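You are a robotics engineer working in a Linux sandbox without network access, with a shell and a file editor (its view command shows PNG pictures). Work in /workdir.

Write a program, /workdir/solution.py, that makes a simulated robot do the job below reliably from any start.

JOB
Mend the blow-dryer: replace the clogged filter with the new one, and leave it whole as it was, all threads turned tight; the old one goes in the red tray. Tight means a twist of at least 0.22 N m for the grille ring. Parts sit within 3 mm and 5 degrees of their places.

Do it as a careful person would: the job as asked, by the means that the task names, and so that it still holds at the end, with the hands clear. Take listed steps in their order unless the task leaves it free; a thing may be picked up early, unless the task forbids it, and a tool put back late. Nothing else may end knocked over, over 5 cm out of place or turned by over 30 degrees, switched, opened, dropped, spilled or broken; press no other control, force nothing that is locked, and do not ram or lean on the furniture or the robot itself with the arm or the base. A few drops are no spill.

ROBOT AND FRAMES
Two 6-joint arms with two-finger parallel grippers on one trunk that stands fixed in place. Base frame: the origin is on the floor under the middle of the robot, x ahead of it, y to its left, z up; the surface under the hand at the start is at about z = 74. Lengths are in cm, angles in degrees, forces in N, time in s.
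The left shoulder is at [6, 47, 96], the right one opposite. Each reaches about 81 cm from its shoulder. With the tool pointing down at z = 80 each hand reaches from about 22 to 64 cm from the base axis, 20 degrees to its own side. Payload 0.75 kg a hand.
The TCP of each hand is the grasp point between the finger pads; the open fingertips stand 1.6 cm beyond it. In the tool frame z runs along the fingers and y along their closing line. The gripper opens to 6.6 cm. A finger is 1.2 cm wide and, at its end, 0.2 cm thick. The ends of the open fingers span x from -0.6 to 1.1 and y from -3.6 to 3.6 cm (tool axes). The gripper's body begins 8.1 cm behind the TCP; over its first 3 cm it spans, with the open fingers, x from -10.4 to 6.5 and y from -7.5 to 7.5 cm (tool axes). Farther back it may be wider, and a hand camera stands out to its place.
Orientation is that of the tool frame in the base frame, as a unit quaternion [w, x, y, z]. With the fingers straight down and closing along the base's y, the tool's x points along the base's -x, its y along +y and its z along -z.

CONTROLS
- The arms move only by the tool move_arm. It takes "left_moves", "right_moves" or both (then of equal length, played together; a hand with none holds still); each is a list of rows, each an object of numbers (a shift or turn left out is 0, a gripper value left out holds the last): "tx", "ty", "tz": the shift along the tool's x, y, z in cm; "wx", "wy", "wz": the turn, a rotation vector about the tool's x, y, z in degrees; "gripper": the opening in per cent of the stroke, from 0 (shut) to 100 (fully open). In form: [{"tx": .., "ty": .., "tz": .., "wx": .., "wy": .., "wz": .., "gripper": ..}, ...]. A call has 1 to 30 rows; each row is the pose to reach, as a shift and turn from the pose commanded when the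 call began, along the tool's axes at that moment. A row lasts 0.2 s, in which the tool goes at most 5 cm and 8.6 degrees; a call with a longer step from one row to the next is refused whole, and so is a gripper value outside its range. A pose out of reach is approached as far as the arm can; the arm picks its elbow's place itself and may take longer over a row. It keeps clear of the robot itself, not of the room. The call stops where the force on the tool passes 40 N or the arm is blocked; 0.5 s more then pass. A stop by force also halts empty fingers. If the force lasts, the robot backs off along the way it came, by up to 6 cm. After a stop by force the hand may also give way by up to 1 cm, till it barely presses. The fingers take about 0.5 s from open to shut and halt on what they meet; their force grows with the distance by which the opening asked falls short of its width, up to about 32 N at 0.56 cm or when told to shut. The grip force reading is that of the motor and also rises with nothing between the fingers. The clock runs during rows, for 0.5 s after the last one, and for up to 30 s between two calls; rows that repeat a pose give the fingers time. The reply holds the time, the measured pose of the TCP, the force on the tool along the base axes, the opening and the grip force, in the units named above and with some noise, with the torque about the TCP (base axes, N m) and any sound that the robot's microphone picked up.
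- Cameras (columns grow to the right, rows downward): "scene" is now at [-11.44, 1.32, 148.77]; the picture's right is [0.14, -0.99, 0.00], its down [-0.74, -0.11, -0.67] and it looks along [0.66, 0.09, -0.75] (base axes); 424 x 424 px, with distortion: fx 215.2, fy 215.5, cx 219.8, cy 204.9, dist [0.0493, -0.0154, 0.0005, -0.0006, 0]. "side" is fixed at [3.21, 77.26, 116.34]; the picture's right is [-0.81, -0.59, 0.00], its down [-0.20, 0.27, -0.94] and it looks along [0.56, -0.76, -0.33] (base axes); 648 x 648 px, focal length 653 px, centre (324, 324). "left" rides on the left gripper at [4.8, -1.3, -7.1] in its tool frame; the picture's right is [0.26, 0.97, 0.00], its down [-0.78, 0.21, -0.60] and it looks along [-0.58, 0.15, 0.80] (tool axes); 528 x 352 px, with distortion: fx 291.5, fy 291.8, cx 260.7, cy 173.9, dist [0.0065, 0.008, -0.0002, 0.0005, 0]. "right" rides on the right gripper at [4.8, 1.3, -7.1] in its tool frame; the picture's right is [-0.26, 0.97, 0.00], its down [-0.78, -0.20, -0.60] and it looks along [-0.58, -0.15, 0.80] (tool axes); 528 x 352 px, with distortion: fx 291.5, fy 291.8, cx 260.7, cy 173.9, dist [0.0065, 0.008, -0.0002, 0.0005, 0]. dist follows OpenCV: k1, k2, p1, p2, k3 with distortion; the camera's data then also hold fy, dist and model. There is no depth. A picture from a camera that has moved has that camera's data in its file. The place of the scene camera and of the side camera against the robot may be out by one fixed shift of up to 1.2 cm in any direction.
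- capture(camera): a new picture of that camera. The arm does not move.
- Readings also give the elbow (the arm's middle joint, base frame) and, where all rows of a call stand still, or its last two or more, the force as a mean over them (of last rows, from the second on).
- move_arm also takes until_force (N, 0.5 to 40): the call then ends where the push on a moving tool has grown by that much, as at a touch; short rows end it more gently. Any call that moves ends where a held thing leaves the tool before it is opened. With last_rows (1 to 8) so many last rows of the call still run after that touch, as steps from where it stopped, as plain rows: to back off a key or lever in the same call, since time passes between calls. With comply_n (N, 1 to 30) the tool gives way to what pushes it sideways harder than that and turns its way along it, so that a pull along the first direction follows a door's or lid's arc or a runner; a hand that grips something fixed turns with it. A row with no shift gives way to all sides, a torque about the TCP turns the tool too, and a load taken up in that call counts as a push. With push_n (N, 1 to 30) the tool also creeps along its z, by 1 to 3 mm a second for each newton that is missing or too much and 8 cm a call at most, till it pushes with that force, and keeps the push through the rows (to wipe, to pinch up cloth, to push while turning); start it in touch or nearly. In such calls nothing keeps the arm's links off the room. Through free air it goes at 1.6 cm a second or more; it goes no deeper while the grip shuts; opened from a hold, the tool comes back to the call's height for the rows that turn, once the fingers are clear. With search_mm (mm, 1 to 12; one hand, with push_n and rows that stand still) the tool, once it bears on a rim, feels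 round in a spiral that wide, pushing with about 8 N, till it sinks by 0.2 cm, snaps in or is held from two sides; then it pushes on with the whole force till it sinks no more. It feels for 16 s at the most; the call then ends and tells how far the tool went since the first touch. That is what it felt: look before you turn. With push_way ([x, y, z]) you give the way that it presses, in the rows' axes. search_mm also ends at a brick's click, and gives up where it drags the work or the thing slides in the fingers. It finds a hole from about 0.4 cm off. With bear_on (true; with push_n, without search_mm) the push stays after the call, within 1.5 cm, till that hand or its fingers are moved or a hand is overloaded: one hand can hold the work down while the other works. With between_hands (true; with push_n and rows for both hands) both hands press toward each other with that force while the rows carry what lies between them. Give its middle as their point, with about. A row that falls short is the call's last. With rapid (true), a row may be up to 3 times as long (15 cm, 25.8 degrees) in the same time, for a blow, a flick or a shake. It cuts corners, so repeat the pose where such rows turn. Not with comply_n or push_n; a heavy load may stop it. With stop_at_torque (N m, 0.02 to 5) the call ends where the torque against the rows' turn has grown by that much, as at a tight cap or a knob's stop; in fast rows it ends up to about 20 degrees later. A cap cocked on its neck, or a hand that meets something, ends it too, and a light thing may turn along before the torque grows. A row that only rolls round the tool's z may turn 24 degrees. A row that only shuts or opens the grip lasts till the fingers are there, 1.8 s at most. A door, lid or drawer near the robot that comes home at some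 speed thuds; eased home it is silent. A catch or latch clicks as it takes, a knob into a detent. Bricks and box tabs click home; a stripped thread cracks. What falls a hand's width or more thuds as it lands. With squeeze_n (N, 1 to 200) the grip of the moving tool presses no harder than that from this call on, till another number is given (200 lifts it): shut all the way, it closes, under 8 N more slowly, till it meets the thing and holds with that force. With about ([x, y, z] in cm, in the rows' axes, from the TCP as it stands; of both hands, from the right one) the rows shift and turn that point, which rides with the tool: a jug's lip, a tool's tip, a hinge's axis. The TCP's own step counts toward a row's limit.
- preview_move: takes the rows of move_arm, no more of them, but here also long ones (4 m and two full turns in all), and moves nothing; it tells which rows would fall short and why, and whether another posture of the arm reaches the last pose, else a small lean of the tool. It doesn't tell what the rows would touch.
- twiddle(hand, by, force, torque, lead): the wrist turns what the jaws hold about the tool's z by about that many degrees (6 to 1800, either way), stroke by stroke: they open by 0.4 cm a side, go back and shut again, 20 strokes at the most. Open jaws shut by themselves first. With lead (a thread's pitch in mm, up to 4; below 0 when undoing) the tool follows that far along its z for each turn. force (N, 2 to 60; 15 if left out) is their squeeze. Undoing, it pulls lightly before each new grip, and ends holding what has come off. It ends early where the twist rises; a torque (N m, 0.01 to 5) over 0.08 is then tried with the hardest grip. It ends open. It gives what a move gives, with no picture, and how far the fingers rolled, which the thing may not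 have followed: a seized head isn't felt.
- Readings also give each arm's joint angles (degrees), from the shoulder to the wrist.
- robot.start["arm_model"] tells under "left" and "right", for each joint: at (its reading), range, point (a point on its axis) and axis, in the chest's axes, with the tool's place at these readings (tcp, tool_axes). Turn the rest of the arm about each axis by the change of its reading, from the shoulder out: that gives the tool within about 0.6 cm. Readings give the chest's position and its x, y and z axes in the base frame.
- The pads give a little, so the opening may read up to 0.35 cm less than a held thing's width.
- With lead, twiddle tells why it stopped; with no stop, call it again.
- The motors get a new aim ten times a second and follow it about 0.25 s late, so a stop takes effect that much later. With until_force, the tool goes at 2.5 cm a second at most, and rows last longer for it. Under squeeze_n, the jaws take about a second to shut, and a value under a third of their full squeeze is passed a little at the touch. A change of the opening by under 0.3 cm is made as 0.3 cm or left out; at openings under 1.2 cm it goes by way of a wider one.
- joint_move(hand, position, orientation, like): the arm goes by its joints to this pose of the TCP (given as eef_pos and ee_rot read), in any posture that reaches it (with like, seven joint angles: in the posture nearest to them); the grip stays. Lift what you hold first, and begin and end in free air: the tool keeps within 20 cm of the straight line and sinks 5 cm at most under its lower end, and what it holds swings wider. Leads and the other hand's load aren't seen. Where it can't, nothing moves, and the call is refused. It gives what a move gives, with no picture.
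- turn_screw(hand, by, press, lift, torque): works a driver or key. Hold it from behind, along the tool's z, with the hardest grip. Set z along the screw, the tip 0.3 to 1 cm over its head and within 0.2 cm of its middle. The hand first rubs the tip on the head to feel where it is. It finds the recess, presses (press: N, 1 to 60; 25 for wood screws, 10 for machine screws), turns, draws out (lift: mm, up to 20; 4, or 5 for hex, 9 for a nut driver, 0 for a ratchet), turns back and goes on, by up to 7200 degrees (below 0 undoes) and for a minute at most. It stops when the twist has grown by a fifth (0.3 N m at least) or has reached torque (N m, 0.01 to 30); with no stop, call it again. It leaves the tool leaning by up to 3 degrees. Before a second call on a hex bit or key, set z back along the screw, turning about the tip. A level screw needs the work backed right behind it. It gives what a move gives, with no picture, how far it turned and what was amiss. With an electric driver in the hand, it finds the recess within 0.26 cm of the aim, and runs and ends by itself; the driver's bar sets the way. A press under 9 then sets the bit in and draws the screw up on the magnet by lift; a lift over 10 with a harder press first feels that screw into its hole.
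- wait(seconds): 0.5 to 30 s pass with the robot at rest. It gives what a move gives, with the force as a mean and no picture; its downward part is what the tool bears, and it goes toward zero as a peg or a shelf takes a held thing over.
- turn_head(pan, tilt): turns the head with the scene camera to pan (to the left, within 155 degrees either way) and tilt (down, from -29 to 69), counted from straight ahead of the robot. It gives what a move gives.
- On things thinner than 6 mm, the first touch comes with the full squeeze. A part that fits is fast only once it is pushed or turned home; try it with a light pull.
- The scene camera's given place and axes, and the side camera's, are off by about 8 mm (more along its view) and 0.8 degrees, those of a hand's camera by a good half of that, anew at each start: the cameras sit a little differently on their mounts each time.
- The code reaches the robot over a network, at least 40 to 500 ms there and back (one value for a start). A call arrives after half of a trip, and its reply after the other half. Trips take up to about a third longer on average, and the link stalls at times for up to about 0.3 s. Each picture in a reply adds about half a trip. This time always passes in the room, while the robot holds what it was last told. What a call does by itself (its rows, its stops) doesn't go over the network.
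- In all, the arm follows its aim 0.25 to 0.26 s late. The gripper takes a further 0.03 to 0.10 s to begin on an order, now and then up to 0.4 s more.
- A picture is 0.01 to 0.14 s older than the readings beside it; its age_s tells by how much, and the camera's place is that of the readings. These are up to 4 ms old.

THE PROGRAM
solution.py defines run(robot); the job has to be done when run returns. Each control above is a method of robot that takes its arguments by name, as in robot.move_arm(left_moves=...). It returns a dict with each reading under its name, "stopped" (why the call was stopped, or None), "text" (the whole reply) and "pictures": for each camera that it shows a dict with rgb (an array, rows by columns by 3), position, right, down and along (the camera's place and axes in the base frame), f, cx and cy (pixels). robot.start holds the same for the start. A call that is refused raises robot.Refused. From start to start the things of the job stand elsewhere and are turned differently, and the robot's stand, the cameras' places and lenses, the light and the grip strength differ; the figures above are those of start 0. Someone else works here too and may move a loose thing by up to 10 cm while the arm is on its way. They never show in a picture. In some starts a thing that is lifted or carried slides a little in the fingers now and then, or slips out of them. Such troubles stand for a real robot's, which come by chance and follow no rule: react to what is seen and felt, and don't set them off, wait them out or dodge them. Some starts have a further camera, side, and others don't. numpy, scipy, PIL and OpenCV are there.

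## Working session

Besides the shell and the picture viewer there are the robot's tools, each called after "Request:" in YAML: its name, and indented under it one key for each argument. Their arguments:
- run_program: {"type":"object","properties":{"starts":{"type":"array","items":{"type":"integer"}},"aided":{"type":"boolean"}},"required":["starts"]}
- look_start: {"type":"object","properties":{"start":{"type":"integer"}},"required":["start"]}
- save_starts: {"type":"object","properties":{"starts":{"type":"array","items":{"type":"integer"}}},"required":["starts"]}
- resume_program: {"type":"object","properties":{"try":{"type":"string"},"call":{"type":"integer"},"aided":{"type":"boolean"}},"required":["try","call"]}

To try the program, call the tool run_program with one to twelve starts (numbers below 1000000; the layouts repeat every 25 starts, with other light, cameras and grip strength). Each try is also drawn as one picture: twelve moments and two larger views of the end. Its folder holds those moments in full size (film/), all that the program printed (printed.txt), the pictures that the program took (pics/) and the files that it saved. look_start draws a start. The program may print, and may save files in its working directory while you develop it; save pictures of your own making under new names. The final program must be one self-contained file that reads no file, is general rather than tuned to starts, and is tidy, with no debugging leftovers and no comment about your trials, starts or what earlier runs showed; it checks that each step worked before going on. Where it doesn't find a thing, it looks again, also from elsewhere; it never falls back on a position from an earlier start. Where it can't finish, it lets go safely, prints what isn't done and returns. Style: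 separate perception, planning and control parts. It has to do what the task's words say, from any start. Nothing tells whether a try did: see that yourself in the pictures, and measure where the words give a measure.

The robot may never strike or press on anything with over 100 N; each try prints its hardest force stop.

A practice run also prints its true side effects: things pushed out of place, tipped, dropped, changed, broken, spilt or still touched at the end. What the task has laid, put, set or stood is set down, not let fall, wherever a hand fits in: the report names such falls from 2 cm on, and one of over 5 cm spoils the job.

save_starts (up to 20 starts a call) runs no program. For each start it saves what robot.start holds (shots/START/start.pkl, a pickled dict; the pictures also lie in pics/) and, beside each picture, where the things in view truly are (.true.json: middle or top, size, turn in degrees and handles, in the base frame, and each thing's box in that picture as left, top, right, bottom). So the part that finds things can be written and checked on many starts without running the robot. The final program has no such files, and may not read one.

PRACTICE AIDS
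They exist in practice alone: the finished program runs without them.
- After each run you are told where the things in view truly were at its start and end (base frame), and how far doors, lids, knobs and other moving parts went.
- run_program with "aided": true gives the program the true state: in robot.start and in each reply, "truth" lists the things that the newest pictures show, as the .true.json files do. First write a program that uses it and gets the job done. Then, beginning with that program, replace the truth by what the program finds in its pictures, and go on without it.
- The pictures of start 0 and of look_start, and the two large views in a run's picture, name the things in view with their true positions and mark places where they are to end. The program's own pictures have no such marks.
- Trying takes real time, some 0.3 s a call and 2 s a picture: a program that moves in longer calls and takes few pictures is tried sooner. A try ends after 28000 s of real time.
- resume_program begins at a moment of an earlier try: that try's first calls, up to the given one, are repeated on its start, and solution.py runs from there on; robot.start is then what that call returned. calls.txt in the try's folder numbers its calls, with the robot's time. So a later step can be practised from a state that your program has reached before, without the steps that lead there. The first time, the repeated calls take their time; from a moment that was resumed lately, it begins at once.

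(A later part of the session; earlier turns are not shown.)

```bash
cd /workdir && cat src/4_planning.py src/5_control.py
```

```text
# ======================================================================================
# Planning
# ======================================================================================

BASE, SHOULDER, ELBOW, FOREARM, WRIST, ROLL = range(6)
ROLL_LIMIT = 165.
HOVER_HEIGHT = TABLE + 8.5
CRUISE_HEIGHT = TABLE + NECK_HEIGHT + 6.8


class Arm:
    """The kinematics of one arm."""
    REAL_JOINTS = [0, 1, 3, 4, 5, 6]
    WRIST_LENGTH = 20.
    WRIST_REACH = 59.9

    def __init__(self, start, side):
        model = start['arm_model'][side]
        chest = frame(start['chest position'], np.transpose(start['chest axes']))
        self.rest = np.array(model['at'])[self.REAL_JOINTS]
        self.limits = np.array(model['range'])[self.REAL_JOINTS] + [6, -6]
        self.limits[WRIST, 0] = 10
        self.points = transform(chest, model['point'])[self.REAL_JOINTS]
        self.axes = unit(np.array(model['axis'])[self.REAL_JOINTS] @ chest[:3, :3].T)
        self.tool = chest @ frame(model['tcp'], np.transpose(model['tool_axes']))
        self.tool[:3, :3] = rotation(rotation_vector(self.tool[:3, :3]))
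        self.shoulder = np.r_[self.points[BASE, :2], self.points[SHOULDER, 2]]

    def pose_and_slopes(self, joints):
        """The tool's pose, and its shift and turn for one degree of each joint."""
        pose, points, axes = np.eye(4), [], []
        for point, axis, angle in zip(self.points, self.axes, joints - self.rest):
            points.append(transform(pose, point))
            axes.append(pose[:3, :3] @ axis)
            turn = rotation(axis * angle)
            pose = pose @ frame(point - turn @ point, turn)
        pose = pose @ self.tool
        return pose, np.c_[np.radians(np.cross(axes, pose[:3, 3] - points)), axes].T

    def pose(self, joints):
        return self.pose_and_slopes(joints)[0]

    def solve(self, goal, joints):
        """The joint angles near the given ones for a pose; its place counts most."""
        weights = np.array([1, 1, 1, .03, .03, .03])
        for _ in range(20):
            pose, slopes = self.pose_and_slopes(joints)
            miss = np.r_[goal[:3, 3] - pose[:3, 3], rotation_vector(goal[:3, :3] @ pose[:3, :3].T)]
            step = np.linalg.lstsq(slopes * weights[:, None], miss * weights, rcond=1e-5)[0]
            joints = joints + step / max(1, abs(step).max() / 15)
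            if abs(step).max() < 1e-3:
                break
        return joints

    def bearing(self, place):
        return np.degrees(np.arctan2(*(place[:2] - self.shoulder[:2])[::-1]))

    def serves(self, places, margin=0.):
        """Whether the hand gets to these places on the table from above."""
        return abs(apart(places, self.shoulder) - 38) < 21 - margin

    def within_reach(self, pose):
        """The pose, leaning away from the shoulder as far as the arm's length needs."""
        outward = rotation(.5 * unit(np.cross(pose[:3, 3] - self.shoulder, UP)))
        for _ in range(90):
            if norm(transform(pose, [0, 0, -self.WRIST_LENGTH]) - self.shoulder) < self.WRIST_REACH:
                break
            pose = frame(pose[:3, 3], outward @ pose[:3, :3])
        return pose

    def line(self, joints, goal, step):
        """Joint angles along a straight way to the goal; a long roll is made beforehand."""
        start, goal = self.pose(joints), self.within_reach(goal)
        way, lean = goal[:3, 3] - start[:3, 3], swing(start[:3, 2], goal[:3, 2])
        count = int(max(norm(way) / step, norm(lean) / 4)) + 1
        path = [joints]
        for share in np.linspace(0, 1, count + 1)[1:]:
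            pose = frame(start[:3, 3] + share * way, rotation(share * lean) @ start[:3, :3])
            path.append(self.solve(self.within_reach(pose), path[-1]))
        path = np.array(path)
        end, slopes = self.pose_and_slopes(path[-1])
        rest = rotation_vector(goal[:3, :3] @ end[:3, :3].T) @ slopes[3:, ROLL]
        last = np.clip((path[-1, ROLL] + rest + 180) % 360 - 180, *self.limits[ROLL])
        first = np.clip(joints[ROLL], last - 7 * count, last + 7 * count)
        path[:, ROLL] = np.linspace(first, last, count + 1)
        return list(path[1 if first == joints[ROLL] else 0:])

    def reaches(self, goal):
        """Whether the tool gets to the pose with all joints well within their range."""
        joints = np.array([-self.bearing(goal[:3, 3]), 30, 90, 0, 60, 0])
        path = np.array(self.line(joints, goal, step=10))
        miss = inv(goal) @ self.pose(path[-1])
        return (np.all((self.limits[:, 0] <= path) & (path <= self.limits[:, 1]))
                and norm(miss[:3, 3]) < .1 and norm(rotation_vector(miss[:3, :3])) < 3)


def tool_axes(yaw, pitch=0.):
    return rotation(yaw * UP) @ FINGERS_DOWN @ rotation([0, pitch, 0])


def tool_over(place, height, yaw=0.):
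    return frame([*place[:2], height], tool_axes(yaw))


def backed(tool, distance):
    return tool @ frame([0, 0, -distance])


def grip_pose(band, pose, axes, pad=PAD):
    """The tool's pose, with these axes, for taking a part that lies at pose by a band."""
    return frame(transform(pose, band.height * UP) - axes @ pad, axes)


def holding_pose(tool, in_tool, goal):
    """The tool's pose that brings what it holds to the goal's place and axis."""
    axes = rotation(swing((tool @ in_tool)[:3, 2], goal[:3, 2])) @ tool[:3, :3]
    return frame(goal[:3, 3] - axes @ in_tool[:3, 3], axes)


def held_well(part, in_tool):
    """Whether a part sits straight and far enough between the pads to be fitted."""
    x, _, z = transform(in_tool, part.grip.height * UP) - PAD
    return tilt(in_tool) > 168 and abs(x) < .6 and abs(z) < .7


def distance_to_dryer(places, dryer):
    """From the line through the dryer's body and handle, seen from above."""
    local = (np.asarray(places)[..., :2] - dryer[:2, 3]) @ dryer[:2, :2]
    return np.hypot(local[..., 0], local[..., 1] - np.clip(local[..., 1], -13, 0))


def route(start, goal, dryer):
    """Poses that lead to the goal: low over the table, high wherever the dryer is near."""
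    if apart(start[:3, 3], goal[:3, 3]) < 2 and norm(swing(start[:3, 0], goal[:3, 0])) < 25:
        return [goal]
    lean = max(norm(pose[:2, 2]) for pose in (start, goal))
    places = np.linspace(start[:3, 3], goal[:3, 3], 60)
    near = places[distance_to_dryer(places, dryer) < 10 + 20 * lean]
    corners = [(places[0], start, HOVER_HEIGHT - 1), (places[-1], goal, HOVER_HEIGHT - 1)]
    if len(near):
        corners[1:1] = [(near[0], start, CRUISE_HEIGHT), (near[-1], goal, CRUISE_HEIGHT)]
    return [frame([x, y, max(z, least)], pose[:3, :3]) for (x, y, z), pose, least in corners] + [goal]


def free_place(room, dryer, arms):
    """A place with room around it, handy to the dryer, that all these arms get to."""
    scores = np.minimum(np.minimum(room, distance_to_dryer(GRID, dryer) - 8), 9)
    scores *= np.all([arm.serves(GRID, margin=3) for arm in arms], axis=0)
    handy = scores - .04 * apart(GRID, dryer[:2, 3] - [4, 0])
    return next(iter(best_places(np.where(scores > 5, handy, 0), 0, 1)), None)


class Surroundings:
    """The tall things on the table, for choosing poses of one arm's tool that clear them."""
    TURNS = [tool_axes(*turn) for turn in product(range(-180, 180, 10), range(-60, 61, 10))]

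    def __init__(self, low, dryer, arm):
        depths = CELL * distance_transform_edt(~low)
        bulky = (depths > 0) & (CELL * distance_transform_edt(depths < 3.5) < 4.5)
        heights = np.minimum(1 + 2 * depths, 22) * bulky
        heights[distance_to_dryer(GRID, dryer) < 2.7] = 12.
        heights[apart(GRID, dryer[:2, 3]) < 3.6] = 17.
        self.tops = np.dstack([GRID, TABLE + heights])[::3, ::3][heights[::3, ::3] > 0]
        self.arm = arm

    def clearance(self, tool):
        points = transform(tool, np.r_[GRIPPER_BODY, FINGERTIPS])
        if points[:len(GRIPPER_BODY), 2].min() < TABLE + 2:
            return 0.
        gaps = points[:, None] - self.tops[apart(self.tops, tool[:3, 3]) < 24]
        gaps[..., 2] = np.maximum(gaps[..., 2], 0)
        return norm(gaps, axis=2).min(initial=2.5)

    def choose(self, options):
        """Of (tool pose, cost) pairs, the pose that is cheapest, clearest and within reach."""
        best, least = None, np.inf
        priced = [(tool, cost + .3 * norm(tool[:3, 1] - [0, 1, 0])) for tool, cost in options]
        for tool, cost in sorted(priced, key=lambda option: option[1]):
            if cost >= least:
                break
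            clearance = self.clearance(tool)
            total = cost + 2.5 - clearance
            if clearance > .6 and total < least and self.arm.reaches(tool):
                best, least = tool, total
        return best

    def view(self, place):
        """A pose from which the hand's camera sees a place on the table."""
        return self.choose((tool_over(place, height, yaw), (height - HOVER_HEIGHT) / 8)
                           for height in (HOVER_HEIGHT + 1.5, CRUISE_HEIGHT)
                           for yaw in range(-180, 180, 15))

    def grasp(self, band, pose):
        """A pose for taking a part: shutting across its axis, and as nearly along it as may be."""
        axis = pose[:3, 2] if tilt(pose) > 8 else UP
        options = []
        for axes in self.TURNS:
            tool, skew = grip_pose(band, pose, axes), abs(axes[:, 1] @ axis)
            tool[2, 3] += max(0, TABLE + .1 - transform(tool, FINGERTIPS)[:, 2].min())
            if skew < .1:
                options.append((tool, 5 * skew + .05 * norm(swing(-axes[:, 2], axis))))
        return self.choose(options)

    def put_down(self, part, in_tool, place, floor=0.):
        """A pose in which the held part touches the table, as nearly upright as may be."""
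        poses = [part.lying(place, axes @ in_tool[:3, :3], floor) for axes in self.TURNS]
        tool = self.choose((pose @ inv(in_tool), .1 * tilt(pose)) for pose in poses)
        if tool is not None and tilt(tool @ in_tool) < 9:
            return holding_pose(tool, in_tool, part.lying(place, floor=floor))
        return tool


# ======================================================================================
# Control
# ======================================================================================

class Setback(Exception):
    """Something has not worked, and the step can be tried again."""


class Unfinished(Exception):
    """The job cannot go on."""


class Hand:
    """One arm with its gripper and camera; it makes up for friction and for the tool's lean."""
    # Where each joint comes to rest against its command, after moving backward and forward.
    LAGS = np.array([[.2, 1.9, .1, .2, .45, .3], [-.1, -.45, -.55, -.2, -.2, -.3]])
    TOUCH = 5.5     # N as read

    def __init__(self, robot, side):
        self.robot, self.side = robot, side
        self.arm = Arm(robot.start, side)
        self.lags = self.LAGS.copy()
        self.lean = np.zeros(3)     # of the true tool against the one read, in the arm's plane
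        self.lean_weight = 1.
        self.part = None            # what it holds,
        self.band = None            # by which band,
        self.in_tool = None         # and that part's pose in the tool frame
        self.left_at = None         # where it last parted with something
        self.read(robot.start)
        self.command = self.joints
        self.mount = self.given_mount = inv(self.tool) @ Picture(robot.start['pictures'][side]).pose

    def read(self, reply):
        def reading(name):
            return reply[f'{self.side}_{name}']

        axes = Rotation.from_quat(np.roll(reading('ee_rot'), -1)).as_matrix()
        joints = np.array(reading('joint angles'))[Arm.REAL_JOINTS]
        self.joints = self.arm.solve(frame(reading('eef_pos'), axes), joints)
        self.press, self.twist = reading('contact_force')[2], reading('wrist_torque')[2]
        self.width, self.squeeze = reading('gripper_width'), reading('grasp_force')

    def plane(self, pose):
        return rotation(self.arm.bearing(pose[:3, 3]) * UP)

    def leaned(self, pose, share):
        return frame(pose[:3, 3], rotation(share * self.plane(pose) @ self.lean) @ pose[:3, :3])

    @property
    def tool(self):
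        return self.leaned(self.arm.pose(self.joints), 1)

    def level(self, pose, weight):
        """Learn the tool's lean from a thing that stands upright; gives the thing's pose anew."""
        before = self.tool
        self.lean_weight += weight
        self.lean += self.plane(before).T @ swing(pose[:3, 2], UP) * weight / self.lean_weight
        return self.tool @ inv(before) @ pose

    def send(self, commands, **options):
        """Play joint commands as rows of the allowed length; tells whether the arm was stopped."""
        steps, last = [], self.command
        for command in commands:
            change = inv(self.arm.pose(last)) @ self.arm.pose(command)
            turn = max(abs(command - last)[ROLL], norm(rotation_vector(change[:3, :3])))
            most = 23 if np.allclose(command[:ROLL], last[:ROLL]) else 8
            count = int(max(norm(change[:3, 3]) / 4.5, turn / most)) + 1
            steps.extend(np.linspace(last, command, count + 1)[1:])
            last = command
        return any(self.play(steps[k:k + 30], **options) for k in range(0, len(steps), 30))

    def play(self, steps, opening=None, **options):
        origin, rows = inv(self.arm.pose(self.command)), []
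        for step in steps:
            change = origin @ self.arm.pose(step)
            values = np.r_[change[:3, 3], rotation_vector(change[:3, :3])].tolist()
            rows.append(dict(zip(('tx', 'ty', 'tz', 'wx', 'wy', 'wz'), values)))
        if opening is not None:
            rows[-1]['gripper'] = min(100., 100 * opening / FULL_OPENING)
        reply = self.robot.move_arm(**{f'{self.side}_moves': rows}, **options)
        self.read(reply)
        self.command = self.joints if reply['stopped'] else steps[-1]
        if self.part and (self.width < self.band.width - .7 or self.squeeze < 5):
            raise Setback(f'the {self.forget().name} slipped out of the fingers')
        return bool(reply['stopped'])

    def move(self, *goals, step=3.):
        """Go through poses, each joint's command ahead by what friction holds back."""
        path = [self.joints]
        for goal in goals:
            path += self.arm.line(path[-1], self.leaned(goal, -1), step)
        lag = np.clip(self.joints - self.command, self.lags[1], self.lags[0])
        run, commands = np.zeros(6), []
        for last, joints in zip(path, path[1:]):
            run = np.where(run * (joints - last) > -1e-3, run, 0) + joints - last
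            lag = np.where(abs(run) > .3, np.where(run > 0, self.lags[1], self.lags[0]), lag)
            commands.append(joints - lag)
        if self.send(commands + commands[-1:] * (len(commands) > 2)):
            raise Setback(f'the {self.side} arm was stopped on its way')
        if abs(self.press) < self.TOUCH:
            for joint in np.flatnonzero(abs(run) > .8):
                side = int(run[joint] > 0)
                error = (self.joints - self.command)[joint] - self.lags[side, joint]
                self.lags[side, joint] += .35 * np.clip(error, -.6, .6)
            self.lags[::-1].sort(axis=0)

    def trim(self, shift):
        """A small shift: sideways by the wrist, which sticks least, up or down by the shoulder."""
        used = [SHOULDER, WRIST, FOREARM if self.joints[WRIST] > 50 else BASE]
        change = np.zeros(6)
        slopes = self.arm.pose_and_slopes(self.joints)[1][:3]
        change[used] = np.linalg.lstsq(slopes[:, used], shift, rcond=.1)[0]
        command = self.command + change
        if shift[2]:
            edges = (self.joints + change - self.lags)[:, SHOULDER]
            command[SHOULDER] = (max(command[SHOULDER], edges[1]) if change[SHOULDER] > 0
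                                 else min(command[SHOULDER], edges[0]))
        self.send([command])

    def settle(self, goal, tolerance=.13):
        """Go to a pose nearby and correct what is left."""
        self.move(goal, step=1.2)
        for _ in range(4):
            miss = goal[:3, 3] - self.tool[:3, 3]
            miss[2] *= abs(miss[2]) > .3 and self.press < self.TOUCH
            if norm(miss) < tolerance:
                break
            self.trim(.8 * miss)

    def feel_down(self, goal, beyond):
        """Sink in short steps through a pose until the hand bears on something or is beyond it."""
        stalled = False
        for _ in range(20):
            miss = goal[:3, 3] - self.tool[:3, 3]
            if miss[2] > beyond or self.press > self.TOUCH + (-.5 if stalled else 2):
                break
            self.trim(np.r_[np.clip(.5 * miss[:2], -.15, .15), -.35])
            stalled = goal[2, 3] - self.tool[2, 3] < miss[2] + .15

    def back_off(self, distance):
        self.move(backed(self.tool, distance), step=1.2)

    def roll(self, angle, rise=0., step=22., **options):
        """Turn the tool about its axis, to the left as seen from above."""
        goal = backed(self.arm.pose(self.joints), rise)
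        end = self.command + self.arm.solve(goal, self.joints) - self.joints
        end[ROLL] += angle
        return self.send(np.linspace(self.command, end, int(abs(angle) / step) + 2)[1:], **options)

    def open(self, width=FULL_OPENING):
        if abs(self.width - min(width, FULL_OPENING)) > .3:
            self.send([self.command], opening=width)

    def forget(self):
        """Note that the held part is no longer in the fingers, and give it."""
        part, self.part, self.left_at = self.part, None, (self.tool @ self.in_tool)[:3, 3]
        return part

    def release(self):
        """Stop pushing and twisting, then let go."""
        self.forget()
        self.play([self.joints - self.lags.mean(0)] * 3, opening=self.band.width + 1.4)

    def take(self, part, band, pose):
        """Shut the fingers on a band of a part that lies at pose."""
        self.send([self.command], opening=0.)
        self.part, self.band, self.in_tool = part, band, inv(self.tool) @ pose
        if abs(self.width - band.width) > .5:
            self.release()
            self.back_off(3)
            raise Setback(f'the fingers missed the {part.name}')

    def look(self):
        picture = Picture(self.robot.capture(camera=self.side)['pictures'][self.side])
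        self.joints = self.arm.solve(picture.pose @ inv(self.given_mount), self.joints)
        picture.pose = self.tool @ self.mount
        for side, body in product((-1, 1), FINGER_BODIES):
            picture.hide((body + [0, self.width / 2, 0]) * [1, side, 1], self.tool, 5)
        return picture

    def calibrate(self, picture):
        """Find how the camera sits on the hand; tells whether the fingers showed clearly."""
        fit = locate_fingers(picture, picture.pose @ inv(self.mount), self.width)
        if fit.score > .75:
            self.mount = inv(fit.pose) @ picture.pose
        return fit.score > .75
```

```bash
cd /workdir && cat src/6_job.py src/9_dev.py
```

```text
class Workshop:
    """The two hands, what they know of the table, and how they find, take and put down parts."""

    def __init__(self, robot):
        self.robot = robot
        self.hands = self.left, self.right = Hand(robot, 'left'), Hand(robot, 'right')
        self.dryer = None
        self.places = {}                            # where each part is taken to be
        self.low = np.zeros(GRID.shape[:2], bool)   # where nothing tall stands
        self.view = None                            # the newest picture, from above

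    # ---- moving about

    def around(self, hand):
        return Surroundings(self.low, self.dryer, hand.arm)

    def stand_by(self, hand):
        goal = tool_over(hand.arm.shoulder[:2] * [1, .8] + [26, 0], TABLE + 28)
        if norm((goal - hand.tool)[:3, 3]) > 3:
            hand.move(frame(max(0, CRUISE_HEIGHT - hand.tool[2, 3]) * UP) @ hand.tool, goal)

    def go(self, hand, goal):
        if goal is None:
            raise Setback('there is no room for the hand')
        self.stand_by(self.right if hand is self.left else self.left)
        hand.move(*route(hand.tool, goal, self.dryer))

    def on_neck(self, height):
        return self.dryer @ frame(height * UP)

    def at_neck(self, place):
        return apart(place, self.dryer[:3, 3]) < 4.5

    # ---- looking

    def look(self, hand=None):
        """A picture of a hand's camera, or else of the scene camera."""
        picture = hand.look() if hand else Picture(self.robot.capture(camera='scene')['pictures']['scene'])
        self.view = TopView(picture)
        near = apart(GRID, picture.pose[:3, 3]) < 1.5 * (picture.pose[2, 3] - TABLE)
        self.low |= near & self.view.seen & (self.view.mat | self.view.red)
        return picture

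    def track_dryer(self, picture, shape, spread=DRYER_SWAY):
        fit = locate(picture, shape, self.dryer, spread)
        if fit.score > GOOD_FIT:
            self.dryer = fit.pose
        return fit.score > GOOD_FIT

    def see_held(self, hand, refit=True):
        """A picture without what the hand holds; measures how that sits in the fingers."""
        picture = self.look(hand)
        if refit:
            fit = locate_held(picture, hand.part, hand.tool, hand.in_tool)
            if fit.score > GOOD_FIT:
                hand.in_tool = inv(hand.tool) @ fit.pose
        picture.hide(hand.part.points, hand.tool @ hand.in_tool, 3)
        self.view = TopView(picture)
        return picture

    def see(self, hand, part, place):
        """The part's pose if the hand's camera shows it in the dryer or on the table."""
        picture = self.look(hand)
        if self.at_neck(place):
            fit = locate_on_neck(picture, part, self.dryer)
            if fit.score > GOOD_FIT:
                picture.hide(part.points, fit.pose, 3)
                self.track_dryer(picture, OPEN_DRYER)
                return fit.pose
        for spot in spot_part(picture, part, place, least=.3):
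            fit = locate_lying(picture, part, spot)
            if fit.score > GOOD_FIT:
                return hand.level(fit.pose, 1) if tilt(fit.pose) < 9 else fit.pose
        return None

    def hand_for(self, place, preferred):
        if self.at_neck(place):
            return self.left
        if preferred.arm.serves(place):
            return preferred
        return min(self.hands, key=lambda hand: apart(place, hand.arm.shoulder))

    def survey(self):
        """Pictures of the table from ever more sides."""
        for hand in self.hands:
            self.stand_by(hand)
        yield self.look()
        for x, y in ((0, 0), (-8, -12), (-3, -26), (-8, 16)):
            place = self.dryer[:2, 3] + [x, y]
            hand = self.hand_for(place, self.left)
            for roll in (135, 45, -45, -135):
                self.go(hand, tool_over(place, CRUISE_HEIGHT, roll + hand.arm.bearing(place)))
                yield self.look(hand)

    def find(self, part, preferred):
        """Look where the part should be, then all over; gives the hand for it and its pose."""
        last = self.places.get(part, self.dryer[:3, 3])
        spots = (spot for picture in self.survey() for spot in spot_part(picture, part, last, .35))
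        for place in chain([last], spots, [self.dryer[:3, 3]]):
            hand = self.hand_for(place, preferred)
            if apart(place, hand.tool[:3, 3]) > 3:
                view = (tool_over(self.dryer[:3, 3], CRUISE_HEIGHT - 1) if self.at_neck(place)
                        else self.around(hand).view(place))
                if view is None:
                    continue
                self.go(hand, view)
            hand.open()
            pose = self.see(hand, part, place)
            if pose is not None:
                self.places[part] = pose[:3, 3]
                return self.hand_for(pose[:3, 3], preferred), pose
        raise Setback(f'the {part.name} is nowhere to be seen')

    # ---- taking and putting down

    def pick_up(self, hand, part, pose):
        """Close in on a part, looking anew at each stage, then take and lift it."""
        band = part.grip if tilt(pose) < 60 else part.girth
        grasp = self.around(hand).grasp(band, pose)
        if grasp is None:
            raise Setback(f'the hand cannot get at the {part.name}')
        self.go(hand, backed(grasp, 2.7))
        hand.open(band.width + 1.9)
        for gaps, slack in (((1.5, 0), 1.5), ((0,), .7)):
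            seen = self.see(hand, part, pose[:3, 3])
            shift = np.inf if seen is None else transform(seen - pose, band.height * UP)
            if norm(shift) > slack or norm(swing(seen[:3, 2], pose[:3, 2])) > 25:
                hand.back_off(3)
                self.places[part] = (pose if seen is None else seen)[:3, 3]
                raise Setback(f'the {part.name} was not where it had been seen')
            grasp, pose = frame(shift) @ grasp, seen
            for gap in gaps:
                if norm((backed(grasp, gap) - hand.tool)[:3, 3] / [.2, .2, .4]) > 1:
                    hand.settle(backed(grasp, gap))
        hand.take(part, band, pose)
        hand.move(frame(3 * UP) @ hand.tool, step=.6)
        self.see_held(hand)

    def set_down(self, hand, goal):
        """Lower what the hand holds until it bears on the table, and leave it there."""
        hand.move(frame(1.2 * UP) @ goal, step=1.2)
        hand.feel_down(goal, beyond=1.5)
        if hand.tool[2, 3] > goal[2, 3] + 1.4:
            hand.move(frame(5 * UP) @ hand.tool)
            raise Setback(f'something lies under the {hand.part.name}')
        hand.release()
        hand.back_off(6)

    def hover(self, hand, place, floor=0.):
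        """Bring what the hand holds over a place; gives the pose for putting it down there."""
        goal = self.around(hand).put_down(hand.part, hand.in_tool, place, floor)
        self.go(hand, None if goal is None else frame(6.5 * UP) @ goal)
        resting = goal @ hand.in_tool
        self.see_held(hand)
        return holding_pose(goal, hand.in_tool, resting)

    def set_aside(self, hand, taker):
        """Put what the hand holds on a bare place from which the taker can fetch it."""
        self.look()
        place = free_place(self.view.room(), self.dryer, [hand.arm, taker.arm])
        if place is None:
            self.stand_by(hand)
            raise Setback('there is no bare place on the table')
        goal = self.hover(hand, place)
        if self.view.share_at(self.view.mat, place, 0, 4.5) < .8:
            raise Setback('something lies where the part was to go')
        self.set_down(hand, goal)

    def bring(self, part, hand, arrived, put):
        """Fetch a part into a hand and put it, until it is seen to have arrived."""
        trouble = f'the {part.name} did not get to its place'
        for _ in range(12):
            holder = next((each for each in self.hands if each.part), None)
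            try:
                if holder is None:
                    holder, pose = self.find(part, hand)
                    if arrived(pose):
                        return
                    self.pick_up(holder, part, pose)
                if holder is hand and held_well(part, hand.in_tool):
                    put()
                else:
                    self.set_aside(holder, hand)
            except Setback as setback:
                trouble = setback
            if holder and holder.left_at is not None:
                self.places[part], holder.left_at = holder.left_at, None
        raise Unfinished(trouble)


# ======================================================================================
# The job
# ======================================================================================

TIGHT_TWIST = .5    # N m as read, which holds the wrist's friction too


class Repair(Workshop):
    """The steps of the repair."""

    def __init__(self, robot):
        super().__init__(robot)
        self.ring_turns = 0.    # by which the ring is undone

    @property
    def ring_height(self):
        return RING_HOME + THREAD_PITCH * np.clip(self.ring_turns, 0, THREAD_TURNS)

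    def find_dryer(self):
        hand, shape = self.left, whole_dryer(RING_HOME) + CRADLE
        for each in self.hands:
            each.calibrate(Picture(self.robot.start['pictures'][each.side]))
        self.stand_by(self.right)
        picture = self.look()
        self.dryer = spot_dryer(picture).pose
        for place in spot_part(picture, NEW_FILTER, self.dryer[:3, 3])[:1]:
            self.places[NEW_FILTER] = place
        for short, rise, spread, weight in ((5, 3, DRYER_SEARCH, 10), (3, 0, DRYER_SHIFT, 50)):
            self.go(hand, tool_over(self.dryer[:2, 3] - [short, 0], CRUISE_HEIGHT + rise))
            self.dryer = hand.level(locate(self.look(hand), shape, self.dryer, spread).pose, weight)

    def grip_ring(self, roll):
        """Take the ring on the dryer in line with its thread, with the wrist rolled that far."""
        hand = self.left

        def grasp():
            yaw = roll + hand.arm.bearing(self.dryer[:3, 3])
            axes = rotation(swing(UP, self.dryer[:3, 2])) @ tool_axes(yaw)
            return grip_pose(RING.grip, self.on_neck(self.ring_height), axes, PAD * [.2, 0, 1])

        hand.open()
        hand.move(backed(grasp(), 2.7))
        if not self.track_dryer(self.look(hand), whole_dryer(self.ring_height), DRYER_SHIFT):
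            raise Setback('the ring is not seen clearly on the dryer')
        hand.settle(backed(grasp(), 1.4), .17)
        hand.settle(grasp())
        hand.take(RING, RING.grip, self.on_neck(self.ring_height))

    def turn_ring(self, roll, **options):
        """Turn the held ring until the wrist is rolled that far; tells whether it was stopped."""
        before = self.left.joints[ROLL]
        stopped = self.left.roll(roll - before, THREAD_PITCH * (roll - before) / 360, **options)
        self.ring_turns += (self.left.joints[ROLL] - before) / 360
        return stopped

    def let_go_at_neck(self):
        self.left.release()
        self.left.back_off(2.7)

    def watch(self, refit=True):
        """The pose of the held part against the dryer."""
        self.track_dryer(self.see_held(self.left, refit),
                         COVERED_DRYER if self.left.part is RING else OPEN_DRYER)
        return inv(self.dryer) @ self.left.tool @ self.left.in_tool

    def unscrew_ring(self):
        hand = self.left
        for _ in range(8):
            self.grip_ring(-ROLL_LIMIT)
            self.turn_ring(ROLL_LIMIT, step=8)
            if self.ring_turns > THREAD_TURNS + .5:
                resting = hand.tool
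                hand.settle(backed(resting, 1.2))
                if self.watch()[2, 3] > RING.seat + .5:
                    hand.move(backed(resting, 2.7), step=.6)
                    return
                hand.settle(resting)
            self.let_go_at_neck()
        raise Unfinished('the ring does not come off')

    def take_off(self, part, taker):
        self.bring(part, self.left, lambda pose: not self.at_neck(pose[:3, 3]),
                   partial(self.set_aside, self.left, taker))

    def insert(self):
        """Lower the held part into its seat; where it meets the rim, lift it and aim anew."""
        hand, part = self.left, self.left.part

        def holding(height, tool):
            return holding_pose(tool, hand.in_tool, self.on_neck(height))

        self.go(hand, holding(part.entry + 2.2, frame(axes=FINGERS_DOWN)))
        note('rel high', self.watch())
        for _ in range(8):
            hand.settle(holding(part.entry + .7, hand.tool))
            note('rel low', self.watch())
            if not held_well(part, hand.in_tool):
                break
            hand.feel_down(holding(part.entry, hand.tool), beyond=part.entry - part.seat + .2)
            rel = self.watch(refit=part is not NEW_FILTER)
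            note('rel down', rel)
            if rel[2, 3] < (part.entry + part.seat) / 2:
                return self.let_go_at_neck()
        hand.back_off(2)

    def put_in(self, part):
        def seated(pose):
            offset = inv(self.on_neck(part.seat)) @ pose
            note('seated?', offset)
            return norm(offset[:3, 3]) < .35 and tilt(offset) < 6

        self.bring(part, self.left, seated, self.insert)

    def tighten_ring(self):
        hand = self.left
        self.ring_turns = THREAD_TURNS
        for _ in range(6):
            self.grip_ring(ROLL_LIMIT)
            hand.feel_down(hand.tool, beyond=.4)
            if self.turn_ring(-ROLL_LIMIT + 15, step=6, stop_at_torque=.15):
                for _ in range(10):
                    self.turn_ring(hand.joints[ROLL] - 2)
                    if hand.twist > TIGHT_TWIST:
                        break
            tight = hand.twist > TIGHT_TWIST
            note('turns', self.ring_turns)
            self.let_go_at_neck()
            if tight:
                break
        self.track_dryer(self.look(hand), whole_dryer(RING_HOME))

    def put_in_tray(self):
        hand = self.right
        tray = spot_tray(self.look())
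        self.go(hand, self.around(hand).view(tray))
        tray = spot_tray(self.see_held(hand))
        goal = self.hover(hand, tray, TRAY_FLOOR)
        if self.view.share_at(self.view.red, tray, 0, 3.5) < .9:
            raise Setback('the tray is not under the hand')
        self.set_down(hand, goal)

    def discard(self):
        self.bring(OLD_FILTER, self.right,
                   lambda pose: self.view.share_at(self.view.red, pose[:3, 3], 2.8, 3.5) > .8,
                   self.put_in_tray)

    def do(self):
        self.find_dryer()
        self.unscrew_ring()
        self.take_off(RING, self.left)
        self.take_off(GRILLE, self.left)
        self.take_off(OLD_FILTER, self.right)
        for part in (NEW_FILTER, GRILLE, RING):
            self.put_in(part)
        self.tighten_ring()
        self.discard()
        self.stand_by(self.right)


def run(robot):
    Repair(robot).do()


# ---- development wrapper (not part of the final file)
import pickle as _pk, traceback as _tb, sys as _sys
np.set_printoptions(precision=2,suppress=True,linewidth=220)
RESUME=None
LOG=[];FITS=[];_F=open('out.txt','w');_T={}
def note(*a):
    print(*[(f'{x[:3,3]} tilt{swing(UP,x[:3,2]*np.sign(x[2,2]))[:2].round(1)}' if isinstance(x,np.ndarray) and x.shape==(4,4) else x) for x in a],file=_F,flush=True)
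def _stack():
    n=[f.name for f in _tb.extract_stack()]; n=n[len(n)-n[::-1].index('run'):]
    return '>'.join(x for x in n if x not in ('do','call','_stack','send','follow','<lambda>','<genexpr>','locate'))
class _Proxy:
    def __init__(s,r): 
        s._r=r; s._old=_pk.load(open(f'/workdir/runs/{RESUME[0]}/log.pkl','rb'))[:RESUME[1]+1] if RESUME else []
        s.start=s._old[0][2] if RESUME else r.start; s.Refused=r.Refused; LOG.append(('start',None,s.start))
    def __getattr__(s,name):
        def call(**k):
            o=s._old[len(LOG)][2] if len(LOG)<len(s._old) else getattr(s._r,name)(**k)
            if len(LOG)<len(s._old): assert s._old[len(LOG)][0].startswith(name),('replay differs',len(LOG),name,s._old[len(LOG)][0])
            st=_stack(); LOG.append((name+':'+st,k,dict(o)))
            for t in o.get('truth') or []: _T[t['name']]=t
            if name=='move_arm':
                h='left' if 'left_moves' in k else 'right'; p=np.array(o[h+'_eef_pos'])
                tr=' '.join(f"{n[:2]}{t['centre']}y{t['yaw']:.0f}t{t['tilt']}" for n,t in _T.items() if 'centre' in t and norm(p-t['centre'])<6)
                ex={a:b for a,b in o.items() if not a.startswith(('left','right','chest','head')) and a not in ('text','time','stopped','truth','pictures','taken')}
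                note(len(LOG)-1,o['time'],st,len(k[h+'_moves']),p,'q6',o[h+'_joint angles'][6],'w',o[h+'_gripper_width'],'Fz',o[h+'_contact_force'][2],'Tz',o[h+'_wrist_torque'][2],tr,'STOP '+o['stopped'] if o['stopped'] else '',ex or '')
            return o
        return call
_locate=locate
def locate(picture,shape,expected,*a,**k):
    f=_locate(picture,shape,expected,*a,**k); i=max(j for j,l in enumerate(LOG) if l[2].get('pictures') and not 'scene' in l[2]['pictures'] or j==0)
    FITS.append(dict(i=i,tag=_stack(),cam=picture.pose.copy(),hidden=np.packbits(picture.hidden),shape=[(s.points,s.above,s.below,s.outlined) for s in shape],expected=expected,a=a,k=k,pose=f.pose,score=f.score))
    note('   fit',len(FITS)-1,'pic',i,_stack().split('>')[-1],len(shape),f'{f.score:.2f}',f.pose,'d',f.pose[:3,3]-expected[:3,3]); return f
_run=run
def run(robot):
    try: _run(_Proxy(robot))
    except BaseException: note(_tb.format_exc()); print(_tb.format_exc()[-900:])
    finally: _pk.dump(LOG,open('log.pkl','wb')); _pk.dump(FITS,open('fits.pkl','wb'))
```

```bash
cd /workdir/dev && for f in ed.py w.py fits.py u.py replay.py t5.py t4.py; do echo "=== $f"; cat $f; done; ls ../runs ../runs/*/ | head -100; nproc; free -g
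```

```text
=== ed.py
def sub(f,*pairs):
    f='/workdir/src/'+f; s=open(f).read()
    for a,b in pairs:
        assert s.count(a)==1,(a,s.count(a)); s=s.replace(a,b)
    open(f,'w').write(s)
=== w.py
import sys,glob,time; sys.path.insert(0,'/workdir/dev')
from u import *
exec(''.join(open(f).read() for f in sorted(glob.glob('/workdir/src/[1-8]_*.py'))))
np.set_printoptions(precision=2,suppress=True,linewidth=170)
def shot(i): return pickle.load(open(f'/workdir/shots/{i}/start.pkl','rb'))
def truth0(i):
    import json; t={}
    for f in glob.glob(f'/workdir/shots/{i}/**/*.true.json',recursive=True):
        d=json.load(open(f)); d=d if isinstance(d,list) else d.get('things',d)
        for x in d: t[x['name']]=x
    return t
def overlay(p,items,s=2,crop=None):
    I=p.rgb.astype(np.uint8).copy(); I[...,2]=np.where(p.hidden>0,np.minimum(I[...,2].astype(int)+40,255),I[...,2])
    I=cv2.resize(I,None,fx=s,fy=s,interpolation=cv2.INTER_CUBIC)
    for (shape,pose),col in zip(items,[(255,0,0),(255,0,255),(255,255,0)]):
        for q in p.pixels(visible_edges(p,shape,pose,p.hidden)[0],pose): cv2.circle(I,tuple(np.floor((q+.5)*s).astype(int).tolist()),1,col,-1)
    if crop: I=I[crop[1]*s:crop[3]*s,crop[0]*s:crop[2]*s]
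    return I
=== fits.py
from w import *
def getfits(run,s=None):
    d=sorted(glob.glob(f'/workdir/runs/{int(run):03d}_'+("*" if s is None else f"start{s}")))[0]
    L=pickle.load(open(d+'/log.pkl','rb')); F=pickle.load(open(d+'/fits.pkl','rb'))
    for f in F:
        f["shape"]=[Solid(*x) if len(x)==4 else Solid(x[0],x[1],(),x[2]) for x in f["shape"]]; o=L[f['i']][2]; f['data']=list(o['pictures'].values())[0]; f['truth']={t['name']:t for t in o.get('truth') or []}
    return L,F
def pic(f):
    p=Picture(f['data']); p.pose=f['cam']; p.hidden=np.unpackbits(f['hidden']).reshape(p.hidden.shape); return p
def label(I,t): cv2.putText(I,t,(5,18),0,.55,(0,0,0),3); cv2.putText(I,t,(5,18),0,.55,(255,255,0),1); return I
if __name__=='__main__':
    run,s=sys.argv[1],sys.argv[2]; L,F=getfits(run,s); ks=eval(sys.argv[3]) if len(sys.argv)>3 else range(len(F)); full=len(sys.argv)>4
    sheet([label(overlay(pic(F[k]),[(F[k]['shape'],F[k]['pose'])],2,None if full else (150,0,390,260)),f"{k} {F[k]['tag'].split('>')[-1]} {F[k]['score']:.2f}") for k in ks],2 if full else 4,'/workdir/tmp/a.png',.9 if full else 1)
=== u.py
import pickle,cv2,numpy as np,glob,sys
def load(run,s=None):
    d=sorted(glob.glob(f'/workdir/runs/{int(run):03d}_'+("*" if s is None else f"start{s}")))[0]
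    return pickle.load(open(d+'/log.pkl','rb'))
def pics(L,cam=None,tag=None):
    out=[];last=None
    for i,(n,k,o) in enumerate(L):
        if 'left_eef_pos' in o: last=o
        for c,p in o.get('pictures',{}).items():
            if (cam is None or c==cam) and (tag is None or tag in n):
                p=dict(p); p['read']=last; p['i']=i; p['tag']=n; p['cam']=c; p['truth']=o.get('truth'); out.append(p)
    return out
def sheet(ims,cols,path,scale=1):
    ims=[cv2.resize(i,None,fx=scale,fy=scale,interpolation=cv2.INTER_CUBIC if scale>1 else cv2.INTER_AREA) for i in ims]
    h=max(i.shape[0] for i in ims);w=max(i.shape[1] for i in ims)
    rows=(len(ims)+cols-1)//cols
    S=np.zeros((rows*h,cols*w,3),np.uint8)
    for k,i in enumerate(ims): S[k//cols*h:k//cols*h+i.shape[0],k%cols*w:k%cols*w+i.shape[1]]=i
    cv2.imwrite(path,S[...,::-1])
def zoom(img,x0,y0,x1,y1,s=5,grid=10,gamma=1):
    c=img[y0:y1,x0:x1]
    if gamma!=1: c=(255*(c/255.)**gamma).astype(np.uint8)
    z=cv2.resize(c,None,fx=s,fy=s,interpolation=cv2.INTER_CUBIC).copy()
    if grid:
        for x in range((x0//grid+1)*grid,x1,grid):
            X=int((x-x0+.5)*s); cv2.line(z,(X,0),(X,6),(255,255,0)); 
            if x%(2*grid)==0: cv2.putText(z,str(x),(X-12,18),0,.4,(255,255,0))
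            for y in range((y0//grid+1)*grid,y1,grid): z[int((y-y0+.5)*s),X]=(255,0,255)
        for y in range((y0//grid+1)*grid,y1,grid):
            Y=int((y-y0+.5)*s); cv2.line(z,(0,Y),(6,Y),(255,255,0))
            if y%(2*grid)==0: cv2.putText(z,str(y),(8,Y+4),0,.4,(255,255,0))
    return z
=== replay.py
import sys,pickle,glob,os,re,numpy as np
def replay(run,s):
    d=sorted(glob.glob(f'/workdir/runs/{int(run):03d}_start{s}'))[0]
    src=open([f for f in (d+'/solution_used.py',d+'/solution.py') if os.path.exists(f)][0]).read()
    src=src.split('# ---- development wrapper')[0]
    import types; m=types.ModuleType('sol'); sys.modules['sol']=m; G=m.__dict__; G['note']=lambda *a:None; exec(src,G)
    L=pickle.load(open(d+'/log.pkl','rb')); st={'i':0}; rec=[]
    class R:
        start=L[0][2]; Refused=RuntimeError
        def __getattr__(s,n):
            def c(**k): st['i']+=1; return L[st['i']][2]
            return c
    H=G['Hand']; send=H.send
    def s2(self,commands,**o):
        c0,j0=self.command.copy(),self.joints.copy(); r=send(self,commands,**o)
        rec.append(dict(i=st['i'],tag=L[st['i']][0],side=self.side,c0=c0,j0=j0,c1=self.command.copy(),j1=self.joints.copy(),n=len(commands),F=self.press,lags=self.lags.copy(),stop=r)); return r
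    H.send=s2
    try: G['run'](R())
    except IndexError: pass
    pickle.dump(rec,open(d+'/rec.pkl','wb')); return rec
if __name__=='__main__': replay(*sys.argv[1:3])
=== t5.py
from fits import *
L,F=getfits(11,1)
ims=[]
for k,part in ((13,OLD_FILTER),(14,OLD_FILTER),(8,GRILLE),(9,GRILLE),(81,GRILLE),(113,RING),(114,RING),(116,RING),(2,RING),(49,OLD_FILTER),(49,NEW_FILTER),(49,GRILLE),(9,RING),(8,RING),(14,GRILLE),(14,NEW_FILTER)):
    p=pic(F[k]); t=time.time(); f=locate_on_neck(p,part,F[k]['pose']); rel=inv(F[k]['pose'])@f.pose
    ims.append(label(overlay(p,[(part.shape,f.pose)],2,(140,0,380,240)),f'{k} {part.name} {f.score:.2f}'))
    p.hide(part.points,f.pose,3); g=locate(p,OPEN_DRYER,F[k]['pose'],DRYER_SWAY); rel2=inv(g.pose)@f.pose
    print(k,part.name,round(f.score,2),rel[:3,3],round(tilt(rel),1),'|',round(g.score,2),rel2[:3,3],round(tilt(rel2),1),round(time.time()-t,2))
sheet(ims,4,'/workdir/tmp/a.png',.85)
A=Arm(L[0][2],'left'); p=Picture(L[2][2]['pictures']['scene']); v=TopView(p); low=v.seen&(v.mat|v.red); D=F[1]['pose']
t=time.time(); S=Surroundings(low,D,A); print(len(S.tops),time.time()-t)
def d(T): return None if T is None else (T[:3,3],'z',T[:3,2],'x',T[:3,0])
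for pl in ((44,22.4),(48,18.5),(40.3,10),(56,10),(55,16.6),(26,38),(41,0)):
    pl=np.array(pl); t=time.time(); print(pl,'view',d(S.view(pl)),'\n    grasp',d(S.grasp(RING.grip,RING.lying(pl))),round(time.time()-t,2))
pl=np.array([33,18.])
for part,r in ((RING,180),(RING,90),(GRILLE,180),(GRILLE,112),(NEW_FILTER,132)):
  for yaw in (0,90,180,270)[:1 if r==180 else 4]:
    t=time.time(); P=part.lying(pl,rotation(yaw*UP)@rotation([0,r,0])); g=S.grasp(part.girth,P); it=inv(g)@P; T=S.put_down(part,it,pl); print(part.name,r,yaw,'in hand',round(180-tilt(it)),'put',round(tilt(T@it)),T[:3,2],round(time.time()-t,2))
=== t4.py
from fits import *
L,F=getfits(11,1)
def circ(r,z): a=np.linspace(0,2*np.pi,60); return np.c_[r*np.cos(a),r*np.sin(a),0*a+z]
def col(p,pts,pose):
    px=p.pixels(pts,pose)[None]; ok=sample(p.hidden,px)[0]==0; v=sample(p.against_mat,px)[0][ok]
    return '' if len(v)<5 else ' '.join(f'{n}{np.percentile(v[:,k],[10,50,90])}' for k,n in enumerate('bgr'))
for name,ks,c in (('new',[18,19],circ(1.8,.5)),('old',[15,16,17,len(F)-1,len(F)-3],circ(1.8,.5)),('grille',[10,12,50,53],circ(2.2,.9)),('ring',[5,6,7,82,83,85,89],circ(2.5,1.4)),('dryer neck',[13,14],circ(2.47,0)),('body',[13,14,2],circ(3.2,-1.9)),('bore',[22,49],circ(1.8,0)),('old in',[13,14],circ(1.6,-.7))):
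    for k in ks: print(name,k,col(pic(F[k]),c,F[k]['pose']))
print()
for i in range(0,25,2):
    s=shot(i); t=truth0(i)
    for cam in ('left','right'):
        p=Picture(s['pictures'][cam]); n=t.get('new filter')
        key='centre' if 'centre' in n else 'middle'
        pose=frame(np.array(n[key])-1.2*UP); px=p.pixels(pose[:3,3])
        if (px>20).all() and px[0]<500 and px[1]<330:
            f=locate(p,NEW_FILTER.shape,pose,3,3)
            if f.score>.5: print(i,cam,'new',col(p,circ(1.6,.5),f.pose))
../runs:
003_start0
004_start1
005_start0
005_start3
005_start9
006_start0
007_start0
008_start0
009_start0
010_start1
011_start1

../runs/003_start0/:
calls.txt
film
film.png
log.pkl
pics
printed.txt
solution.py

../runs/004_start1/:
calls.txt
film
film.png
log.pkl
pics
printed.txt
solution.py

../runs/005_start0/:
calls.txt
film
film.png
log.pkl
pics
printed.txt
solution.py

../runs/005_start3/:
calls.txt
film
film.png
log.pkl
pics
printed.txt
solution.py

../runs/005_start9/:
calls.txt
film
film.png
log.pkl
pics
printed.txt
solution.py

../runs/006_start0/:
calls.txt
film
film.png
log.pkl
out.txt
pics
printed.txt
solution.py

../runs/007_start0/:
calls.txt
film
film.png
printed.txt
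solution.py

../runs/008_start0/:
calls.txt
film
film.png
fits.pkl
log.pkl
out.txt
pics
printed.txt
solution.py

../runs/009_start0/:
calls.txt
film
film.png
pics
printed.txt
solution.py

../runs/010_start1/:
calls.txt
film
film.png
fits.pkl
log.pkl
2
               total        used        free      shared  buff/cache   available
Mem:               3           0           3           0           0           3
Swap:              0           0           0
```

View /workdir/start0/pics/000_scene.png

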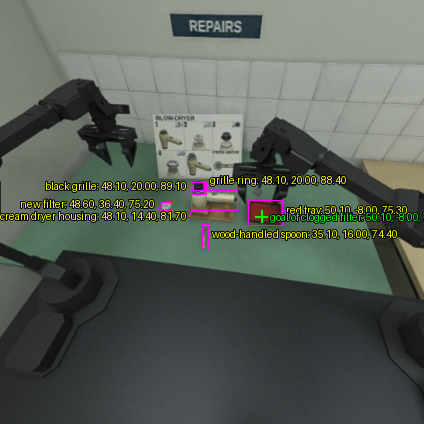

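```bash
cd /workdir/dev && python t5.py 2>&1 | head -18
```

```text
13 clogged filter 0.72 [-0.12 -0.02 -0.06] 4.8 | 0.82 [-0.09 -0.   -0.05] 5.3 0.61
14 clogged filter 0.6 [ 0.1   0.01 -0.74] 12.1 | 0.83 [ 0.11  0.02 -0.72] 12.0 0.65
8 grille 0.83 [-0.02  0.01 -0.6 ] 1.0 | 0.84 [-0.01  0.02 -0.56] 1.3 0.31
9 grille 0.87 [-0.01  0.01 -0.6 ] 0.7 | 0.85 [ 0.01  0.02 -0.59] 0.9 0.33
81 grille 0.79 [ 0.1  -0.03 -0.58] 6.5 | 0.81 [ 0.1  -0.03 -0.28] 6.5 0.31
113 ring 0.71 [ 0.03 -0.01 -0.36] 0.7 | 0.88 [ 0.05 -0.01 -0.25] 0.5 0.32
114 ring 0.77 [ 0.02 -0.02 -0.54] 0.8 | 0.88 [ 0.03 -0.01 -0.44] 0.8 0.3
116 ring 0.67 [-0.03 -0.1  -0.68] 2.9 | 0.86 [-0.06 -0.11 -0.54] 2.7 0.56
2 ring 0.73 [ 0.05 -0.01 -0.63] 1.4 | 0.68 [-0.03  0.01 -0.67] 2.4 0.32
49 clogged filter 0.57 [-0.09 -0.05 -0.22] 6.4 | 0.79 [-0.08 -0.04 -0.2 ] 6.8 0.65
49 new filter 0.0 [ 0.  -0.  -1.3] 0.0 | 0.81 [ 0.01  0.01 -1.3 ] 0.4 0.44
49 grille 0.0 [ 0.  -0.  -0.6] 0.0 | 0.8 [ 0.08  0.02 -0.55] 1.6 0.41
9 ring 0.41 [-0.02  0.56 -0.53] 17.1 | 0.83 [ 0.    0.56 -0.51] 17.2 0.55
8 ring 0.52 [-0.42 -0.39 -0.39] 28.7 | 0.91 [-0.4  -0.13 -0.46] 28.5 0.52
14 grille 0.0 [ 0.   0.  -0.6] 0.0 | 0.81 [ 0.   -0.   -0.56] 0.2 0.39
14 new filter 0.0 [ 0.  -0.  -1.3] 0.0 | 0.84 [ 0.01  0.   -1.3 ] 0.1 0.44
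5032 0.015498161315917969
[44.  22.4] view (array([44. , 22.4, 84. ]), 'z', array([ 0.,  0., -1.]), 'x', array([-0.87,  0.5 ,  0.  ])) 
```

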